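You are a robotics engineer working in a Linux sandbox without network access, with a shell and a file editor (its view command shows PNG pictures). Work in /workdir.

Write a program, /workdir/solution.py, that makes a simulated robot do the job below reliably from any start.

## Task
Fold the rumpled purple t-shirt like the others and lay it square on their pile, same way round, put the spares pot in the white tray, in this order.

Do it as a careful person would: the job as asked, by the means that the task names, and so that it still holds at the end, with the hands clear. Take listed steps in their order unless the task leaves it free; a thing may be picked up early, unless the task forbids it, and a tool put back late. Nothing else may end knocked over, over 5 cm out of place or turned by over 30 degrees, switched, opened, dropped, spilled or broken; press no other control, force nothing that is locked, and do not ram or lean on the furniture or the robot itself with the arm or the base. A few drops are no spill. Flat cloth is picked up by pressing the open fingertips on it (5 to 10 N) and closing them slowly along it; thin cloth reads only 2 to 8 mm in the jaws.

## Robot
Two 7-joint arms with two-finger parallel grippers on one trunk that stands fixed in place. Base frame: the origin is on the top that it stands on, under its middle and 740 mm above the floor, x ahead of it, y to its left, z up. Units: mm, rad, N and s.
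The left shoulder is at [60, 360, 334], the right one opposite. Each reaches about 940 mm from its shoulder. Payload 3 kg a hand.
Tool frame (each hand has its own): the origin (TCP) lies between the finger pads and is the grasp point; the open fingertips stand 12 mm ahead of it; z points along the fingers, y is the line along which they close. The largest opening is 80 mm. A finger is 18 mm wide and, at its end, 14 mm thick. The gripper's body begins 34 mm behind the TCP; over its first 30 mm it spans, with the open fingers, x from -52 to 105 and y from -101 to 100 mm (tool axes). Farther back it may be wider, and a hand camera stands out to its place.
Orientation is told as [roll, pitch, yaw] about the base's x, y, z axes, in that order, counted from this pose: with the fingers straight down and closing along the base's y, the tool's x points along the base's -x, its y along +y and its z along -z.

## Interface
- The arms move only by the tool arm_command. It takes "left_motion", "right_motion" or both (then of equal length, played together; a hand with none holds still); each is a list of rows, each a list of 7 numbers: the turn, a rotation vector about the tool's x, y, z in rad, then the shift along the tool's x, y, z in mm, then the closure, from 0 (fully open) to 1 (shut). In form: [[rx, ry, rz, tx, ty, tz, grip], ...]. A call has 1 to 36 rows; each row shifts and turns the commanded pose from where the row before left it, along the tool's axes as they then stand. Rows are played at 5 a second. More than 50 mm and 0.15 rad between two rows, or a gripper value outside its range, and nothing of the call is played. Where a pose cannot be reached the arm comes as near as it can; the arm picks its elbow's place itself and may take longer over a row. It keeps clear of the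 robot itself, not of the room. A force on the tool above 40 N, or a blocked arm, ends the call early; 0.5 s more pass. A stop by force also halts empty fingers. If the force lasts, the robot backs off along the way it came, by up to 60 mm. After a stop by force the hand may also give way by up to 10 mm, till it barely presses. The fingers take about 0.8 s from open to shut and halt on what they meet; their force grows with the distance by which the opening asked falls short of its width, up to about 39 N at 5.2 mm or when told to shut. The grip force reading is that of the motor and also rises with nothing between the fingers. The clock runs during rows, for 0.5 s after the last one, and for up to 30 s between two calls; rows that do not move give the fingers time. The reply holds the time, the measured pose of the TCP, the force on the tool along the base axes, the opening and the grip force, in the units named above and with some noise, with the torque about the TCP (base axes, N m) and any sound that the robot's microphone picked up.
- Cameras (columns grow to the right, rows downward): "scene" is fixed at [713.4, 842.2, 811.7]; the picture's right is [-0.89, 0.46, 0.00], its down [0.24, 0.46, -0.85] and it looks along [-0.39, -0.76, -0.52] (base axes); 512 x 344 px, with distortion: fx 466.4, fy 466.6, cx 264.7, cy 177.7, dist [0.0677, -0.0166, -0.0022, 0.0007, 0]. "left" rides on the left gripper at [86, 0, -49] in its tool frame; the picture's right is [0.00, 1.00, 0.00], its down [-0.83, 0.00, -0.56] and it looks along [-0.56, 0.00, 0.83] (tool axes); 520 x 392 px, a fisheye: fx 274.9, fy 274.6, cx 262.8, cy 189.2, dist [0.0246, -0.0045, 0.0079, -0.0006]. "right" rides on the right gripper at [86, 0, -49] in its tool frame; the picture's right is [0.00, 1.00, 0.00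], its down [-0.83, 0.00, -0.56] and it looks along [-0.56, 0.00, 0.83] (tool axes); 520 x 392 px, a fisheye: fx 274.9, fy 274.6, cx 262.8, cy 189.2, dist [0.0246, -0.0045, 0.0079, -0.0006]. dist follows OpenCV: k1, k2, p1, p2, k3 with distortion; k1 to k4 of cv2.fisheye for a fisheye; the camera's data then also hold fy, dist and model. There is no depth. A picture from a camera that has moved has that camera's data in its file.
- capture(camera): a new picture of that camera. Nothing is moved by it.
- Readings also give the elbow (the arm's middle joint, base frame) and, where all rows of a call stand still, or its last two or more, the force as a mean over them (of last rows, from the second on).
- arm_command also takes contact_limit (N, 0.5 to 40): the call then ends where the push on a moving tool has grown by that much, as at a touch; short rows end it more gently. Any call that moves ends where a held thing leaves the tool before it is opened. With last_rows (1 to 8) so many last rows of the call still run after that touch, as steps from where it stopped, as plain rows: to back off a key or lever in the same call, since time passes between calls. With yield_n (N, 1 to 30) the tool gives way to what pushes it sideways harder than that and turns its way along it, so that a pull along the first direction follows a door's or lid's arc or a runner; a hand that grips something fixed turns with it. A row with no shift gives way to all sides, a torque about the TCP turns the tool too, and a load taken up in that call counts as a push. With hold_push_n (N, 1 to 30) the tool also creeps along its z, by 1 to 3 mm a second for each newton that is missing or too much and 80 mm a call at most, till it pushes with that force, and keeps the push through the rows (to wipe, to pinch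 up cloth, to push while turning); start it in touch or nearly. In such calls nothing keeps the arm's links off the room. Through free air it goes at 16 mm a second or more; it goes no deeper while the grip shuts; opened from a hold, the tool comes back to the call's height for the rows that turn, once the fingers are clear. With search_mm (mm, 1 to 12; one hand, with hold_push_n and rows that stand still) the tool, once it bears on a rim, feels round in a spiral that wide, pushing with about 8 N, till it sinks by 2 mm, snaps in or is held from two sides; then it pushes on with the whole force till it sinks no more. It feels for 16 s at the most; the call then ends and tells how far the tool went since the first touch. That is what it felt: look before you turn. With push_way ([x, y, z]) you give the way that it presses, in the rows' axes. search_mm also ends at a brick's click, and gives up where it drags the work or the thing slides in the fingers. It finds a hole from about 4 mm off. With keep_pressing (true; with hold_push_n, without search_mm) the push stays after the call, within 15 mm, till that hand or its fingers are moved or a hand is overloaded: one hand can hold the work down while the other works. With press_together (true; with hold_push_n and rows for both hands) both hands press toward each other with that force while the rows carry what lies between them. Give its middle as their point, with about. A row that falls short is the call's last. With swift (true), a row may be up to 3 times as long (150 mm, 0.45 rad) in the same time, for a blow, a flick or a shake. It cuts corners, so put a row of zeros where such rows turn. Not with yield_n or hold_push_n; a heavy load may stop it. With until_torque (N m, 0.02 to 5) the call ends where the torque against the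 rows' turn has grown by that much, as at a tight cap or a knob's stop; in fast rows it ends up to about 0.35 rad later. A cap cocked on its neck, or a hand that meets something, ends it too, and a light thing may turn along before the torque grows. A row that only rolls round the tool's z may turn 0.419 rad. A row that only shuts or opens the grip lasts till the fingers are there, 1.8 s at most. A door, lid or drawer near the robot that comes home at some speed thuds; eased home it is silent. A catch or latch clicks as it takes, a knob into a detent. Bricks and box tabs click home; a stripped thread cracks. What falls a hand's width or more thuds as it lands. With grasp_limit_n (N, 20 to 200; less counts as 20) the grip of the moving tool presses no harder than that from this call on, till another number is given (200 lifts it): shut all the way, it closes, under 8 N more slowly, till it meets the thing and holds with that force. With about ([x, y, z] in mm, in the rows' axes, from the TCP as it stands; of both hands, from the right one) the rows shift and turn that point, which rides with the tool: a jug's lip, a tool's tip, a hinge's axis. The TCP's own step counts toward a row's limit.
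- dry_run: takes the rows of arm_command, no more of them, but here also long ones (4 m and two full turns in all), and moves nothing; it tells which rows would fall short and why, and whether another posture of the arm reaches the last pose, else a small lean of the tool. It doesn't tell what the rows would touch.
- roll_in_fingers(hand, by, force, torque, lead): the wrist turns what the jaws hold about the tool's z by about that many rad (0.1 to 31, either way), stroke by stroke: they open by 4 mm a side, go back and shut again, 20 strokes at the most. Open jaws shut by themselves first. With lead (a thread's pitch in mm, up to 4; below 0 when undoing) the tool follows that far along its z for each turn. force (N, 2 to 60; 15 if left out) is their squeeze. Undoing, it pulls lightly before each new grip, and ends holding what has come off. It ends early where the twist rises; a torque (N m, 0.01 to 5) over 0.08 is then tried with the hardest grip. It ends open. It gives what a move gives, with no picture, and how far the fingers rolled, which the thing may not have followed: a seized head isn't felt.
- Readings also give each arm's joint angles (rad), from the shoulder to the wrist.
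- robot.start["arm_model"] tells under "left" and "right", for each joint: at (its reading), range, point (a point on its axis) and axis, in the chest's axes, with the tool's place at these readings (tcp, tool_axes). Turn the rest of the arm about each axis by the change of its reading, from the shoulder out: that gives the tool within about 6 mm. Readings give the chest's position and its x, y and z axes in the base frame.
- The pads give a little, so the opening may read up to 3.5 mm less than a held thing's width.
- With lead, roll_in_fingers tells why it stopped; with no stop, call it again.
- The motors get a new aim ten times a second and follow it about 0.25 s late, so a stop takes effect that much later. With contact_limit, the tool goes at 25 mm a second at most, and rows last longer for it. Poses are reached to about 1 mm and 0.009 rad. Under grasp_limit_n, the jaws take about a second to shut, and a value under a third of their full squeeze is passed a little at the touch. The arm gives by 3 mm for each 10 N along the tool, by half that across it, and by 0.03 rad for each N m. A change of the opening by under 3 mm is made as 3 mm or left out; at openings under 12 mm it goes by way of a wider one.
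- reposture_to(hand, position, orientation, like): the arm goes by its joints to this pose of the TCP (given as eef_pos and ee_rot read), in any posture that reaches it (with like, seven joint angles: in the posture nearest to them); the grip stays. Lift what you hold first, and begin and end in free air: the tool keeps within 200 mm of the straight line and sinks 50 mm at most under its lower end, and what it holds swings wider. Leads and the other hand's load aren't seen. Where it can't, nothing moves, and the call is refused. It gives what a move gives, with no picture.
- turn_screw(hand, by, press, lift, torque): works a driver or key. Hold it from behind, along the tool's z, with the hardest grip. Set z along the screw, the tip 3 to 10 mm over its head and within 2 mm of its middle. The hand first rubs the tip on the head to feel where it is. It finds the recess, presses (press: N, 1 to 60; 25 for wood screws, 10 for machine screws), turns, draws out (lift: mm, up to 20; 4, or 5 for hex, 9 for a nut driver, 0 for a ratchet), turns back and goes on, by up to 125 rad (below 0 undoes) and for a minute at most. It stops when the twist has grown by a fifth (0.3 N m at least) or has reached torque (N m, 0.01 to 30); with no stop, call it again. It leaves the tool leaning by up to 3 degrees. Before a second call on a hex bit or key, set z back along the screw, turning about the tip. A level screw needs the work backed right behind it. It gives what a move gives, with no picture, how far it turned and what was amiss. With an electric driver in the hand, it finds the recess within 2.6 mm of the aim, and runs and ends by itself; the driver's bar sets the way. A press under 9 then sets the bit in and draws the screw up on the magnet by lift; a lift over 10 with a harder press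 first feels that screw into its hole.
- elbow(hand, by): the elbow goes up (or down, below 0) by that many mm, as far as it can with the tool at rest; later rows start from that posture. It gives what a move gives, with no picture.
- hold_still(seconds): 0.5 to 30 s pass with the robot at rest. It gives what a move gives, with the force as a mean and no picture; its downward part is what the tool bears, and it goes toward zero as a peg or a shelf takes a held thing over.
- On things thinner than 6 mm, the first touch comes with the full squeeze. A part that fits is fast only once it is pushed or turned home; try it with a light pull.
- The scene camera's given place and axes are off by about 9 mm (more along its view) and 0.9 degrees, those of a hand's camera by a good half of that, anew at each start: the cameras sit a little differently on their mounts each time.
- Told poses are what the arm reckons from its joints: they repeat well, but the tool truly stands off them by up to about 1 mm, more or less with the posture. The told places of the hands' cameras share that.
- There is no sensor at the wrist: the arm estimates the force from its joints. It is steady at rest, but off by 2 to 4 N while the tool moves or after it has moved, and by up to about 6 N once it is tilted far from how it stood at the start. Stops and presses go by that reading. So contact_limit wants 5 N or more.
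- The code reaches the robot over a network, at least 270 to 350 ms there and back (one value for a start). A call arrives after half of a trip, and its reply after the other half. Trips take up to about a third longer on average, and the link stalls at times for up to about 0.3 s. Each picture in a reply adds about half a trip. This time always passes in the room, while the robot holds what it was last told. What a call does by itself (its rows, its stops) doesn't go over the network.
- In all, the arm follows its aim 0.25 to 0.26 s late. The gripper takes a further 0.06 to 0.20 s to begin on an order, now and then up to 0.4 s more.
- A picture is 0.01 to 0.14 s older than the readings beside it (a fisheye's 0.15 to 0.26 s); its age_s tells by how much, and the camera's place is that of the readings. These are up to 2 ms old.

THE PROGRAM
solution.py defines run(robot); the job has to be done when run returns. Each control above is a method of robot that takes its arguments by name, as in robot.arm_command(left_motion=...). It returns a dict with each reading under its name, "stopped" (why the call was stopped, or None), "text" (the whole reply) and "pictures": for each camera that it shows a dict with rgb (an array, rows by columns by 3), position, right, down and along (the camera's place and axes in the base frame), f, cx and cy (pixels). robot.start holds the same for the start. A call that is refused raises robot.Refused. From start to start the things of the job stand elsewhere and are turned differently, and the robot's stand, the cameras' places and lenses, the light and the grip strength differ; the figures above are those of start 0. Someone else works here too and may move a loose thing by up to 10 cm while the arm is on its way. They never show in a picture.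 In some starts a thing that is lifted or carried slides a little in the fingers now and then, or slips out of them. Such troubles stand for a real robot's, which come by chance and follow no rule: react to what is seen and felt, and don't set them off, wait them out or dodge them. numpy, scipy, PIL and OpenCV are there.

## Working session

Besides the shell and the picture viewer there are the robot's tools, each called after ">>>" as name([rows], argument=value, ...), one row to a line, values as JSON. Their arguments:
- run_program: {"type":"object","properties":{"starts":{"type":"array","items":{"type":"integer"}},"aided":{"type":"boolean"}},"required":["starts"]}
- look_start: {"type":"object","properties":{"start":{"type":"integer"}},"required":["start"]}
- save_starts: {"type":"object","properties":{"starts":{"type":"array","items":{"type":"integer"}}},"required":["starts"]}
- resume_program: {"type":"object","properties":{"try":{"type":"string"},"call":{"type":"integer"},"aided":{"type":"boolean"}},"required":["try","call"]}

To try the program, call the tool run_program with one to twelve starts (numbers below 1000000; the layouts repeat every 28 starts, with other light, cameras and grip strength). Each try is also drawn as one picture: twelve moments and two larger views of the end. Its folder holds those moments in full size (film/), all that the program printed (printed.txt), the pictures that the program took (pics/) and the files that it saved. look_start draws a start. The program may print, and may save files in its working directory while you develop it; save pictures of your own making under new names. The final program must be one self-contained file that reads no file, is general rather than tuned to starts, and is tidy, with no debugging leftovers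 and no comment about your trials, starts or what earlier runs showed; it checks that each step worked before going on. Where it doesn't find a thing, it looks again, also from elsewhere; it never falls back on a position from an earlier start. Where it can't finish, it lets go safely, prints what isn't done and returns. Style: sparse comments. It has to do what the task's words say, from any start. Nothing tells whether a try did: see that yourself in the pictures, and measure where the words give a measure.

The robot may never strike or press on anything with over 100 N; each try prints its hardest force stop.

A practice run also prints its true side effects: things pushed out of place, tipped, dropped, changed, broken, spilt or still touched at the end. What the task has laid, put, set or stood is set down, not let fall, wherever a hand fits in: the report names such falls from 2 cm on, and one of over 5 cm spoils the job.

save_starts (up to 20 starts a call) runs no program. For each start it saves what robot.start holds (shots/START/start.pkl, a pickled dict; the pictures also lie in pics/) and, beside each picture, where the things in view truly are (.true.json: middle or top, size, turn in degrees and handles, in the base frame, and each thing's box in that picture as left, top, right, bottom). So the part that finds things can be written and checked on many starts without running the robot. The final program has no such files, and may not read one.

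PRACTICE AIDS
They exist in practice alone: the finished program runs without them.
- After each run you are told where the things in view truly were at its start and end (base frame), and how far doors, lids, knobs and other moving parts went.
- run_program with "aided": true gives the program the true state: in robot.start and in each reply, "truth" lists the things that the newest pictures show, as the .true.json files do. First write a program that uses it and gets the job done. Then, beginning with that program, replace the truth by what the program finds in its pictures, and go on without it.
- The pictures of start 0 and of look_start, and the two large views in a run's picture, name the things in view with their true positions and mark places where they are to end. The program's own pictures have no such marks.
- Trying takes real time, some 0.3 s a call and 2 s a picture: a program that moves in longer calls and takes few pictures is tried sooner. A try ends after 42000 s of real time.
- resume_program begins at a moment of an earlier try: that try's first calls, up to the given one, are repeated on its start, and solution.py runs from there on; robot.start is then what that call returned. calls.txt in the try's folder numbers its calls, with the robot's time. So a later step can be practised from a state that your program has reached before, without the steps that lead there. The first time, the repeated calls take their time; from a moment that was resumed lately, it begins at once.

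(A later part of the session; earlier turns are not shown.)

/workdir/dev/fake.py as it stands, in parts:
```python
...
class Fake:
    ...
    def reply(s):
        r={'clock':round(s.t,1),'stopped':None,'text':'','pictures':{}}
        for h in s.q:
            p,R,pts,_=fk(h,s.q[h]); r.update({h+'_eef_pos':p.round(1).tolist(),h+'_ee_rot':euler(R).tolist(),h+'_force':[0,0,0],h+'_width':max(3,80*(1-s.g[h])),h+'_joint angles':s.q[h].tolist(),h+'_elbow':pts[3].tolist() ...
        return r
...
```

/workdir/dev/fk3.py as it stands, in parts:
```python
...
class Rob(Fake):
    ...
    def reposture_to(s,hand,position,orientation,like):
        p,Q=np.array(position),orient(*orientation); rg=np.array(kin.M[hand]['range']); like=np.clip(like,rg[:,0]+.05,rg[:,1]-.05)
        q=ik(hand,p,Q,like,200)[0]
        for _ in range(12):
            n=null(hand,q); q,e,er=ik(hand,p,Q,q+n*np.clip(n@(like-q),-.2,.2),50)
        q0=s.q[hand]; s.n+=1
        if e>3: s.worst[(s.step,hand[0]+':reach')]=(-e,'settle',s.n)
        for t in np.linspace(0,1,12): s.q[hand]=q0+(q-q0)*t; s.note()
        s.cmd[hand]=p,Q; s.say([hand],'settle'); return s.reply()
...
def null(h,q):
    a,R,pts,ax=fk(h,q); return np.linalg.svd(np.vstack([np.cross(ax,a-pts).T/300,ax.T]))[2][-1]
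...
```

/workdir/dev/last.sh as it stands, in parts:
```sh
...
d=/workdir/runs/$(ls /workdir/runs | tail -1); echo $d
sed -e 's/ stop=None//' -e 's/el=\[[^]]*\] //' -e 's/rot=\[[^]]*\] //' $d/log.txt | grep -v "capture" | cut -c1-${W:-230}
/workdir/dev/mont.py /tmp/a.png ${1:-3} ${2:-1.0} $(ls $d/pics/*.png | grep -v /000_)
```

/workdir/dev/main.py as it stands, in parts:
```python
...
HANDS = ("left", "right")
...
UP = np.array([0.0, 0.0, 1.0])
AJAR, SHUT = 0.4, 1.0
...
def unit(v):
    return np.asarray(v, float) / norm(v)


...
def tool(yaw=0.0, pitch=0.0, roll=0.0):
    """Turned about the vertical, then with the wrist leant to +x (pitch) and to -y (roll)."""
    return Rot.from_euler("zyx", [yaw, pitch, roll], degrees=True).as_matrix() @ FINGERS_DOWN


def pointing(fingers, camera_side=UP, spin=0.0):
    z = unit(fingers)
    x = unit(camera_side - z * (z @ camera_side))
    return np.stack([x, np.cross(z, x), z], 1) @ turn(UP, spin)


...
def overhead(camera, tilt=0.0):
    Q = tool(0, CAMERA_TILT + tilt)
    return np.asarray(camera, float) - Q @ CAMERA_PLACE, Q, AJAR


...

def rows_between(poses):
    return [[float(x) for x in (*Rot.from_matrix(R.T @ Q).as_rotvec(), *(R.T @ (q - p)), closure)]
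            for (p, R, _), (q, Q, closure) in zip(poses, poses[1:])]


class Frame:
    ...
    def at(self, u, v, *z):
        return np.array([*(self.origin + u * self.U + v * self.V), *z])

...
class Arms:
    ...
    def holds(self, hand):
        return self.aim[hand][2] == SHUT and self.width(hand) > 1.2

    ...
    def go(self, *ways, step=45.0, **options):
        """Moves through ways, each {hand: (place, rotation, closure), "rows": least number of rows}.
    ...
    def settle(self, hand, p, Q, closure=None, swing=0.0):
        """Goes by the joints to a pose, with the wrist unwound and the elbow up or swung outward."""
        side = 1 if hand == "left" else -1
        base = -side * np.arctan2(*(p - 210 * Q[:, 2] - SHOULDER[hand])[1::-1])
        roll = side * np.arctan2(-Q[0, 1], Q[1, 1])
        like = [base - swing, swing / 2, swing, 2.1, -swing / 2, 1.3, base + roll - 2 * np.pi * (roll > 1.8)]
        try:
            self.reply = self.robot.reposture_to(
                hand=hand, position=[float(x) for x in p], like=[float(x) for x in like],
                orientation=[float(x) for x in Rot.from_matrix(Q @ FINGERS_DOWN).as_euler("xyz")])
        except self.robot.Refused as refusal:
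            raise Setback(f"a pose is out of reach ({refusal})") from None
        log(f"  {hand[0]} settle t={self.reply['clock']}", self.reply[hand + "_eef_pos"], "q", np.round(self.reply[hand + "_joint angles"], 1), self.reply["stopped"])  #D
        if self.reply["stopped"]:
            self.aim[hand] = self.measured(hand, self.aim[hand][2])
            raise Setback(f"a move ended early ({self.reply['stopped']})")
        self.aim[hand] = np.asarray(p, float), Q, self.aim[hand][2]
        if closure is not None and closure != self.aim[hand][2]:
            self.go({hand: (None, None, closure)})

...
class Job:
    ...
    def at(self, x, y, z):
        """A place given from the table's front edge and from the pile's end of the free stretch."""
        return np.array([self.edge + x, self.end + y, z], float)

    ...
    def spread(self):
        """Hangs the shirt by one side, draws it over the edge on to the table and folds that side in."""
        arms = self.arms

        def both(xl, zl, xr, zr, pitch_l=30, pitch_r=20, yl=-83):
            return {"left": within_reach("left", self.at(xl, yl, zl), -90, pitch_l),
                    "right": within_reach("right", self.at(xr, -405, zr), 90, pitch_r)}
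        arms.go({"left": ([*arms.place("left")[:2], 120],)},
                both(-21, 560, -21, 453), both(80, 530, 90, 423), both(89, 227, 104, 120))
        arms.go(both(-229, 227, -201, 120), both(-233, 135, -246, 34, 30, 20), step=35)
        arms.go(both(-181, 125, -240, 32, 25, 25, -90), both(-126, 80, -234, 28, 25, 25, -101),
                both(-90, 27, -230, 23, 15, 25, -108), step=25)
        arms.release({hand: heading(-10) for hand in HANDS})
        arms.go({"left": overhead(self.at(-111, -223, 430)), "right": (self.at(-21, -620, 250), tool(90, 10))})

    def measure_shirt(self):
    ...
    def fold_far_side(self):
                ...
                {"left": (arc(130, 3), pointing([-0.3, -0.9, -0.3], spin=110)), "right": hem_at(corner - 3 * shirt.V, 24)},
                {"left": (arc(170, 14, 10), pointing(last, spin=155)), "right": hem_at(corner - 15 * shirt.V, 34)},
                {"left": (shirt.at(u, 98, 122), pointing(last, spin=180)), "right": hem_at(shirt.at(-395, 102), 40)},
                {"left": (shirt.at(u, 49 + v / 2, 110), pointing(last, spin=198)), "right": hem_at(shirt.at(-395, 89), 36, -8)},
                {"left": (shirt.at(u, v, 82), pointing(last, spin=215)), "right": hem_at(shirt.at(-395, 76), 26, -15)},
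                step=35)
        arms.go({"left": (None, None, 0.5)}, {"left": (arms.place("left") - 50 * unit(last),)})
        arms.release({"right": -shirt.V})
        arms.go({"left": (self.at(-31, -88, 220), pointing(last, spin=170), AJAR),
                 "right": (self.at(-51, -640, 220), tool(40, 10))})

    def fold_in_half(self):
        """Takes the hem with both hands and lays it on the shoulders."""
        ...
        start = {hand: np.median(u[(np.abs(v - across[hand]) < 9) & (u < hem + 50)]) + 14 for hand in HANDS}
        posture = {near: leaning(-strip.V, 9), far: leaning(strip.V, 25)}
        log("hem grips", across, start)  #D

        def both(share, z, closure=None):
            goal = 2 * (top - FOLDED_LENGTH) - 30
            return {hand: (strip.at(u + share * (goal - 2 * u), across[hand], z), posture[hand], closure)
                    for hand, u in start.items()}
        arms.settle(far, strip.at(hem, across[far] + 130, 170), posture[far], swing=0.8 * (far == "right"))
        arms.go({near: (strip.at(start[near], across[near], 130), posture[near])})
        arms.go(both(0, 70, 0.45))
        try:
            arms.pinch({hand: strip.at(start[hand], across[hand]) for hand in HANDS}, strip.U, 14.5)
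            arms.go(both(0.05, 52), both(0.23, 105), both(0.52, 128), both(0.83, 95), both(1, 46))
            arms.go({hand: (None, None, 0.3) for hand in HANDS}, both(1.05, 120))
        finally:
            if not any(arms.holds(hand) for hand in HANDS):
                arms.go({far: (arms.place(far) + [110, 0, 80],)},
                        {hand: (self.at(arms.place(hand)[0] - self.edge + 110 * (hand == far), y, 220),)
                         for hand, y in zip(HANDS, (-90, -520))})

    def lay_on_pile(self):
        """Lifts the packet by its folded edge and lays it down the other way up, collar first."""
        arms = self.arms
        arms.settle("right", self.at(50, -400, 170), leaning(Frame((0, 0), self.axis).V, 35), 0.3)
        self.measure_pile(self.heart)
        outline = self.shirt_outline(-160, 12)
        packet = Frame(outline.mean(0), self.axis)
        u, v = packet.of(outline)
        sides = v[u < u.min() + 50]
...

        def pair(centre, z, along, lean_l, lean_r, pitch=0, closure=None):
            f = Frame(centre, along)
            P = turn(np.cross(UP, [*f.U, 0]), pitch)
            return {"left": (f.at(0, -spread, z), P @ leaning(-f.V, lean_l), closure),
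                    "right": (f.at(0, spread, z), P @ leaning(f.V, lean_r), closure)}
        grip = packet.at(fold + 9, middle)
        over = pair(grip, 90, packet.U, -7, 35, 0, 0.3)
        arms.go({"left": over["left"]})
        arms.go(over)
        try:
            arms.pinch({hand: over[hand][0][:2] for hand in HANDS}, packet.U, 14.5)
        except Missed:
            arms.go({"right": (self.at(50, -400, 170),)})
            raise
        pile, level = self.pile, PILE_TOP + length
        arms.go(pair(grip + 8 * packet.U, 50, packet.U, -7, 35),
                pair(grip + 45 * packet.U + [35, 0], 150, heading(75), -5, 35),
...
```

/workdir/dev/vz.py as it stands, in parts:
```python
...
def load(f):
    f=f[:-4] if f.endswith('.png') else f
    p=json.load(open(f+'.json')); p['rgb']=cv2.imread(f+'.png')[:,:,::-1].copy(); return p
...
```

```bash
cd /workdir/dev; grep -h "settle" ../runs/026_start{14,4}/log.txt | cut -c1-110; python3 - <<'E'
from idn import *
for f in sorted(glob.glob('/workdir/runs/027*/rec.pkl'))[:1]:
    rec=pickle.load(open(f,'rb')); prev=rec[0][2]
    for name,kw,r in rec[1:]:
        if name=='elbow':
            h=kw['hand']; print(h[0],kw['by'],np.round(prev[h+'_joint angles'],1).tolist(),np.round(r[h+'_joint angles'],1).tolist(),prev[h+'_elbow'],r[h+'_elbow'],'dt %.1f'%(r['clock']-prev['clock']),np.round(np.array(r[h+'_eef_pos'])-prev[h+'_eef_pos'],1),r['stopped'])
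        prev=r
E
```

```text
  l settle t=25.9 [384.3, 177.2, 311.5] q [0.5, -0.2, -0.1, 2.3, 0.2, 1.6, 0.3] None
  r settle t=30.8 [562.3, -632.0, 280.2] q [-1.0, 0.6, 0.6, 1.5, 0.0, 1.7, -2.1] None
  l settle t=35.0 [415.3, -186.9, 341.0] q [0.6, 0.6, 0.4, 1.2, 0.2, 1.7, 0.9] None
  l settle t=26.1 [381.7, 180.8, 311.6] q [0.5, -0.2, -0.1, 2.3, 0.2, 1.6, 0.3] None
  r settle t=31.1 [559.3, -624.2, 280.3] q [-1.0, 0.5, 0.5, 1.5, 0.0, 1.7, -2.1] None
  l settle t=35.3 [412.6, -180.3, 341.3] q [0.6, 0.6, 0.4, 1.2, 0.2, 1.7, 0.9] None
l -40.0 [0.0, -0.3, -0.1, 2.4, -0.0, 1.4, -1.1] [1.1, -0.6, -1.0, 2.4, -0.4, 1.5, -0.7] [52.1, 365.0, 660.0] [59.1, 506.1, 626.1] dt 2.3 [ 0.3 -0.4 -0.3] None
r 200.0 [-1.4, -0.6, 1.6, 2.2, 0.7, 1.2, -1.0] [-1.7, -0.2, 2.0, 2.3, 0.3, 1.0, -0.7] [111.9, -154.0, 581.9] [144.0, -274.9, 637.8] dt 1.7 [ 0.6 -0.4 -0.1] None
l 200.0 [1.0, -0.5, -1.1, 2.6, -0.5, 1.2, -0.7] [0.4, -0.2, -0.5, 2.6, -0.2, 1.1, -1.0] [67.0, 489.9, 632.9] [75.1, 395.0, 657.9] dt 1.9 [-0.5  0.7 -0.1] None
r 200.0 [-1.6, -0.3, 1.7, 2.5, 0.3, 1.1, -1.1] [-1.7, -0.2, 1.8, 2.5, 0.2, 1.1, -1.0] [147.9, -267.1, 634.0] [150.0, -294.0, 641.1] dt 1.3 [-0.1  0.2  0.1] None
l 200.0 [0.3, 0.1, -0.2, 2.0, 0.1, 1.4, -0.6] [0.3, 0.1, -0.2, 2.0, 0.1, 1.4, -0.6] [180.0, 333.0, 635.8] [179.9, 333.0, 636.9] dt 1.2 [-0.2 -0.1  0.2] None
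r -40.0 [-2.0, -0.3, 2.3, 2.3, 0.4, 0.9, -1.4] [-1.6, -0.6, 1.9, 2.2, 0.7, 1.0, -1.6] [177.2, -242.9, 615.9] [148.0, -165.0, 581.0] dt 1.6 [-0.5  0.1 -0.9] None
l 200.0 [0.2, -0.2, -0.2, 2.6, -0.1, 1.0, -0.8] [0.2, -0.2, -0.2, 2.6, -0.1, 1.0, -0.8] [78.9, 373.7, 659.9] [78.9, 373.7, 659.9] dt 1.1 [ 0.2 -0.3  0.2] None
r -40.0 [-1.0, -0.7, 1.4, 2.5, 0.8, 1.4, -0.2] [-1.0, -0.9, 1.4, 2.5, 0.9, 1.5, -0.3] [16.1, -152.1, 582.0] [3.1, -113.1, 539.9] dt 1.4 [ 0.2 -0.2  0. ] None
l -40.0 [0.3, -0.3, -0.2, 2.5, 0.0, 1.4, -0.7] [1.2, -0.6, -1.0, 2.5, -0.3, 1.5, -0.4] [37.9, 379.1, 659.0] [68.1, 513.1, 622.0] dt 2.2 [0.2 0.  0. ] None
r 200.0 [-0.9, -0.8, 1.2, 2.4, 0.7, 1.6, -0.8] [-0.0, -0.3, 0.4, 2.4, 0.2, 1.3, -0.3] [-1.9, -146.0, 573.2] [39.1, -327.9, 657.9] dt 2.3 [ 0.3 -0.2  0.4] None
l -40.0 [1.7, 0.0, -1.8, 2.0, -0.0, 1.5, -0.8] [1.3, 0.6, -1.7, 2.0, 0.4, 1.6, -1.1] [140.0, 357.8, 650.9] [177.2, 226.1, 608.0] dt 1.9 [-0.3 -0.5 -0.8] None
r -40.0 [-0.3, 0.2, 0.1, 2.4, -0.1, 1.0, -1.4] [-1.4, 0.5, 1.2, 2.4, -0.6, 1.1, -1.0] [190.1, -389.0, 632.1] [165.0, -520.0, 599.0] dt 2.6 [ 0.  -0.1  0.1] None
```

```bash
cd /workdir/dev; python3 - <<'E'
s=open('main.py').read()
def rep(a,b,new):
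    global s
    i=s.index(a); j=s.index(b,i); s=s[:i]+new+s[j:]
s=s.replace('''def rows_between(poses):''','''def joints_for(model, p, Q, guess):
    """Joint angles near a guess, above all in the third joint, for a pose in the chest's frame."""
    def error(q):
        place, rotation = np.array(model["tcp"], float), np.array(model["tool_axes"], float).T
        for point, axis, angle in reversed(list(zip(model["point"], model["axis"], q - model["at"]))):
            R = Rot.from_rotvec(angle * unit(axis)).as_matrix()
            place, rotation = point + R @ (place - point), R @ rotation
        return np.r_[place - p, 300 * Rot.from_matrix(rotation @ Q.T).as_rotvec(), (q - guess) * [3, 1, 9, 1, 1, 1, 1]]
    low, high = (np.array(model["range"]) + [0.05, -0.05]).T
    return least_squares(error, np.clip(guess, low + 0.01, high - 0.01), bounds=(low, high), max_nfev=30).x


def rows_between(poses):''')
s=s.replace('''        like = [base - swing, swing / 2, swing, 2.1, -swing / 2, 1.3, base + roll - 2 * np.pi * (roll > 1.8)]
''','''        guess = [base - swing, swing / 2, swing, 2.1, -swing / 2, 1.3, base + roll - 2 * np.pi * (roll > 1.8)]
        like = joints_for(self.robot.start["arm_model"][hand], p - self.robot.start["chest position"], Q, guess)
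''')
s=s.replace('''        side = 1 if hand == "left" else -1
        base = -side''','''        side, p = 1 if hand == "left" else -1, np.asarray(p, float)
        base = -side''').replace("self.aim[hand] = np.asarray(p, float), Q, self.aim[hand][2]","self.aim[hand] = p, Q, self.aim[hand][2]")
s=s.replace('''"q", np.round(self.reply[hand + "_joint angles"], 1), self.reply["stopped"])  #D''','''"q", np.round(self.reply[hand + "_joint angles"], 1), "dev", float(np.abs(like - self.reply[hand + "_joint angles"]).max()), self.reply["stopped"])  #D''')
s=s.replace('''        arms.go({"left": overhead(self.at(-111, -223, 430)), "right": (self.at(-21, -620, 250), tool(90, 10))})
''','''        arms.go({"left": (arms.place("left") + 80 * UP,), "right": (self.at(-110, -440, 130),)})
        arms.settle("right", self.at(-1, -620, 220), tool(90, 10))
''')
s=s.replace('''        arms.go({"left": (self.at(-31, -88, 220), pointing(last, spin=170), AJAR),
                 "right": (self.at(-51, -640, 220), tool(40, 10))})
''','''        arms.go({"left": (self.at(-31, -88, 220), pointing(last, spin=170), AJAR),
                 "right": (self.at(-41, -500, 140), tool(70, 10))})
        arms.settle("right", self.at(-21, -660, 220), tool(20, 10))
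''')
s=s.replace('''posture[far], swing=0.8 * (far == "right"))
        arms.go({near: (strip.at(start[near], across[near], 130), posture[near])})''','''posture[far], swing=0.8)
        arms.settle(near, strip.at(start[near], across[near], 120), posture[near])''')
rep('''            if not any(arms.holds(hand) for hand in HANDS):
                arms.go({far:''','    def lay_on_pile','''            if not any(arms.holds(hand) for hand in HANDS):
                arms.go({far: (arms.place(far) + [130, 0, 30],)})
                arms.go({hand: (self.at(arms.place(hand)[0] - self.edge + 40, y, 140),)
                         for hand, y in zip(HANDS, (-90, -430))})

''')
s=s.replace('''        arms.go({"left": over["left"]})
''','''        arms.settle("left", over["left"][0] + 40 * UP, over["left"][1])
''')
open('main.py','w').write(s)
s=open('fk3.py').read()
s=s.replace('''        q0=s.q[hand]; s.n+=1
''','''        q=ik(hand,p,Q,q+null(hand,q)*np.random.uniform(-.12,.12),50)[0]
        q0=s.q[hand]; s.n+=1
''')
open('fk3.py','w').write(s)
E
python3 fk3.py; V='fold_in|lay_on' python3 fk3.py 3 | head -22
```

```text
A survey r:back=-26(s3 c1) r:side=10(s9 c1)
A lay_diagonal l:back=8(s3 c17)
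A spread l:back=19(s20 c23)
A fold_far_side l:table:cam=-6(s25 c33)
A fold_in_half l:table:cam=5(s10 c42) arms:h4-box=-11(s25 c40) r:j7=4(s0 c42)
A lay_on_pile l:back=-3(s3 c55) l:j4=4(s3 c54)
B fold_far_side l:pile:h0=5(s7 c33) r:j4=4(s22 c35)
B fold_in_half arms:box-box=48(s19 c43) r:table:cam=5(s4 c42)
38 fold_in_half settle l [400,164,341] q[0.4,-0.1,-0.0,2.2,0.2,1.7,0.4]
39 fold_in_half settle l [466,-63,170] q[0.1,0.7,0.8,1.7,-0.2,1.3,-2.4]
40 fold_in_half settle r [220,-15,120] q[1.2,-0.0,-0.0,2.8,-0.4,0.4,1.7]
41 fold_in_half  l [341,-27,70] q[0.0,0.6,0.8,2.2,-0.2,0.9,-2.3] r [220,-15,70] q[1.2,0.2,-0.1,2.8,-0.6,0.2,1.9]
42 fold_in_half  l [341,-27,14] q[0.1,0.7,0.7,2.2,-0.3,0.8,-2.3] r [220,-15,14] q[1.4,0.4,-0.3,2.7,-0.8,0.1,2.1]
43 fold_in_half  l [403,294,46] q[-0.6,0.4,0.7,2.6,-0.4,0.8,-2.9] r [286,327,46] q[1.2,0.9,0.1,1.4,-0.3,0.8,1.7]
44 fold_in_half  l [406,310,120] q[-0.7,0.1,0.8,2.6,-0.1,0.9,-3.1] r [290,344,120] q[1.2,0.8,0.1,1.4,-0.3,0.9,1.6]
45 fold_in_half  l [536,310,150] q[-0.6,0.4,0.8,2.1,-0.3,1.2,-3.0]
46 fold_in_half  l [576,297,140] q[-0.5,0.5,0.7,2.0,-0.4,1.2,-2.9] r [330,-43,140] q[0.9,-0.0,-0.1,2.7,-0.4,0.4,1.4]
47 lay_on_pile settle r [518,-13,170] q[0.5,0.5,0.0,1.7,0.4,1.4,-2.6]
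48 lay_on_pile settle l [387,483,311] q[-0.3,-0.2,0.1,2.3,-0.1,1.6,-0.2]
49 lay_on_pile  l [387,483,311] q[-0.3,-0.2,0.1,2.3,-0.1,1.6,-0.2]
50 lay_on_pile settle l [400,227,341] q[0.4,-0.2,-0.1,2.2,0.1,1.7,0.3]
51 lay_on_pile settle l [260,170,130] q[-0.0,-0.5,0.9,3.0,0.8,0.7,0.0]
52 lay_on_pile  l [260,170,90] q[-0.1,-0.2,1.1,3.0,0.7,0.4,0.1] r [399,143,90] q[0.7,0.7,0.1,1.7,0.5,1.1,-2.4]
53 lay_on_pile  l [260,170,14] q[0.3,0.3,0.2,2.9,-0.6,0.0,0.9] r [399,143,14] q[0.7,0.8,0.1,1.7,0.5,1.0,-2.4]
54 lay_on_pile  l [382,327,310] q[-1.8,1.2,2.1,2.5,-0.6,1.7,-0.5] r [418,191,310] q[0.8,0.3,0.1,1.8,0.8,1.1,-1.3]
55 lay_on_pile  l [174,555,276] q[-2.3,1.3,1.9,2.6,-0.8,2.5,-1.1] r [174,413,276] q[1.0,0.7,0.3,1.5,1.2,0.9,-0.8]
56 lay_on_pile  l [369,555,72] q[-1.9,1.5,1.4,2.3,-1.3,2.0,-1.1] r [369,413,72] q[1.0,1.2,0.1,1.0,1.0,0.8,-1.0]
57 lay_on_pile  l [440,519,220] q[-1.6,1.3,1.7,2.1,-1.0,2.1,-0.7] r [430,199,220] q[0.7,0.5,0.2,1.9,1.2,0.9,-1.3]
A survey r:back=-26(s3 c1)
A lay_diagonal l:back=9(s3 c17)
```

```bash
cd /workdir; grep "^  left" runs/020_start3/log.txt | sed -e 's/ t=.*pos/ pos/; s/rot=.*w=/w=/; s/ stop=None//' | cut -c1-150; cd dev; V='fold_in|lay_on' python3 fk3.py 14 | head -20 | cut -c1-150
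```

```text
  left n=6 pos=[266.7, 157.5, 91.4] w=55.9 q=[0.7, -0.1, 0.0, 3.0, 0.2, 0.4, 0.4] el=[92.0, 326.0, 657.0] off=1.5
  left n=4 pos=[266.6, 157.6, 91.2] w=55.9 q=[0.7, -0.1, 0.0, 3.0, 0.2, 0.4, 0.4] el=[92.0, 326.0, 657.0] off=1.3
  left n=9 pos=[267.2, 157.4, 20.2] w=8.0 q=[0.7, 0.2, 0.1, 2.9, 0.5, 0.1, 0.2] el=[168.0, 248.0, 621.0] off=5.7
  left n=14 pos=[384.2, 328.8, 308.6] w=7.2 q=[0.7, -0.6, -0.6, 2.5, -0.2, 1.4, -1.0] el=[10.0, 467.0, 638.0] off=6.9
  left n=9 pos=[174.0, 555.6, 279.7] w=6.8 q=[0.3, -0.5, -0.8, 2.7, -0.6, 1.9, -1.7] el=[-28.0, 449.0, 636.0] off=1.1
  left n=10 pos=[375.1, 555.6, 71.8] w=6.8 q=[0.4, 0.4, -0.8, 2.4, 0.1, 1.0, -2.1] el=[258.0, 344.0, 593.0] off=0.3
  left n=9 pos=[439.6, 519.7, 220.3] w=35.7 q=[0.6, 0.2, -0.9, 2.2, -0.1, 1.4, -1.5] el=[180.0, 358.0, 638.0] off=0.6
38 fold_in_half settle l [406,-136,341] q[0.8,0.4,-0.0,1.5,0.4,1.7,0.8]
39 fold_in_half settle r [487,-374,170] q[-0.9,0.2,0.9,2.3,-0.1,1.1,-2.9]
40 fold_in_half settle l [225,-321,120] q[1.4,0.7,-0.1,1.6,-0.1,0.8,1.3]
41 fold_in_half  l [225,-321,70] q[1.4,0.8,-0.1,1.6,-0.1,0.7,1.3] r [363,-331,70] q[-0.9,0.2,0.9,2.7,-0.1,0.7,-2.9]
42 fold_in_half  l [225,-321,14] q[1.4,0.9,-0.1,1.6,-0.1,0.6,1.3] r [363,-331,14] q[-0.7,0.4,0.7,2.7,-0.4,0.6,-2.7]
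43 fold_in_half  l [282,18,46] q[1.3,0.3,-0.3,2.7,-0.4,0.0,1.2] r [416,-18,46] q[-0.1,0.7,0.8,2.2,-0.3,0.8,-2.2]
44 fold_in_half  l [285,35,120] q[1.3,-0.0,-0.4,2.8,-0.4,0.3,1.2] r [418,-2,120] q[-0.2,0.6,0.9,2.2,-0.2,0.9,-2.2]
45 fold_in_half  r [548,-2,150] q[-0.1,0.8,0.8,1.7,-0.2,1.2,-2.2]
46 fold_in_half  l [325,-3,140] q[1.3,0.1,-0.3,2.6,-0.3,0.4,1.0] r [588,-343,140] q[-0.6,0.6,0.7,1.9,-0.3,1.2,-2.8]
47 lay_on_pile settle r [523,-313,170] q[0.1,0.3,-0.1,2.0,0.1,1.4,-3.0]
48 lay_on_pile settle l [387,183,311] q[0.4,-0.2,-0.0,2.3,0.2,1.6,0.3]
49 lay_on_pile  l [387,183,311] q[0.4,-0.2,-0.0,2.3,0.2,1.6,0.3]
50 lay_on_pile settle l [406,-73,341] q[0.8,0.3,-0.1,1.7,0.4,1.7,0.7]
51 lay_on_pile settle l [267,-135,130] q[1.1,0.3,0.0,2.2,0.2,0.7,0.9]
52 lay_on_pile  l [267,-135,90] q[1.1,0.4,0.0,2.2,0.2,0.6,0.9] r [406,-158,90] q[0.3,0.3,0.1,2.4,0.3,1.0,-2.8]
53 lay_on_pile  l [267,-135,14] q[1.1,0.6,0.0,2.2,0.2,0.5,0.8] r [406,-158,14] q[0.3,0.5,0.1,2.3,0.4,0.9,-2.9]
54 lay_on_pile  l [382,27,311] q[0.9,-0.1,-0.2,2.2,0.3,1.2,-0.7] r [418,-109,311] q[0.3,-0.2,0.0,2.4,0.7,1.3,-1.7]
55 lay_on_pile  l [173,255,277] q[0.7,-0.5,-0.4,2.8,0.2,1.8,-1.2] r [173,113,277] q[0.6,-0.1,0.4,2.5,1.4,1.2,-1.1]
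56 lay_on_pile  l [370,255,72] q[0.7,0.3,-0.5,2.5,0.3,1.0,-1.6] r [370,113,72] q[0.6,0.6,0.2,2.1,1.3,0.8,-1.7]
57 lay_on_pile  l [440,219,220] q[0.8,0.1,-0.5,2.2,0.2,1.4,-1.1] r [430,-101,220] q[0.3,0.1,0.0,2.4,1.0,1.2,-1.7]Exception ignored on flushing sys.stdout:
BrokenPipeError: [Errno 32] Broken pipe
```

```bash
cd /workdir; ls; ls dev; wc -l dev/main.py; cat dev/build.sh; cat dev/show.sh
```

```text
dev
pics
runs
shots
solution.py
start0
build.sh
cal.py
cal2.py
cam.py
e1.py
e10.py
e11.py
e12.py
e13.py
e14.py
e2.py
e3.py
e4.py
e5.py
e6.py
e7.py
e8.py
e9.py
fake.py
fk.py
fk2.py
fk3.py
hangview.py
idn.py
kin.py
last.sh
lib0.py
main.py
main_025.py
mont.py
show.sh
t1.py
t2.py
t3.py
t4.py
t5.py
t6.py
tail_dry.py
tail_pot.py
tail_walk.py
vis.py
vz.py
972 dev/main.py
#!/bin/bash
# build.sh [tail.py] : development build; build.sh final : without the #D lines
cd /workdir/dev
if [ "$1" = final ]; then grep -v '#D$' main.py > ../solution.py; else cat main.py $1 > ../solution.py; fi
python3 -m py_compile ../solution.py && rm -rf ../__pycache__; wc -l ../solution.py
#!/bin/bash
# show.sh run : the key lines of each log
for d in /workdir/runs/$1_start*; do echo "== ${d##*_}  $(grep -c . $d/log.txt) $(cat $d/printed.txt | tr '\n' ' ')"; grep -E "^(shirt|far fold|strip|hem grips|packet|final|RESULT|MISSED|SETBACK|placed|   EMPTY|   TEXT|<run_path>|[A-Za-z]*Error)" $d/log.txt | sed -e 's/np.float64//g' -e 's/\(\.[0-9]\)[0-9]*/\1/g' | cut -c1-${W:-190}; done
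```

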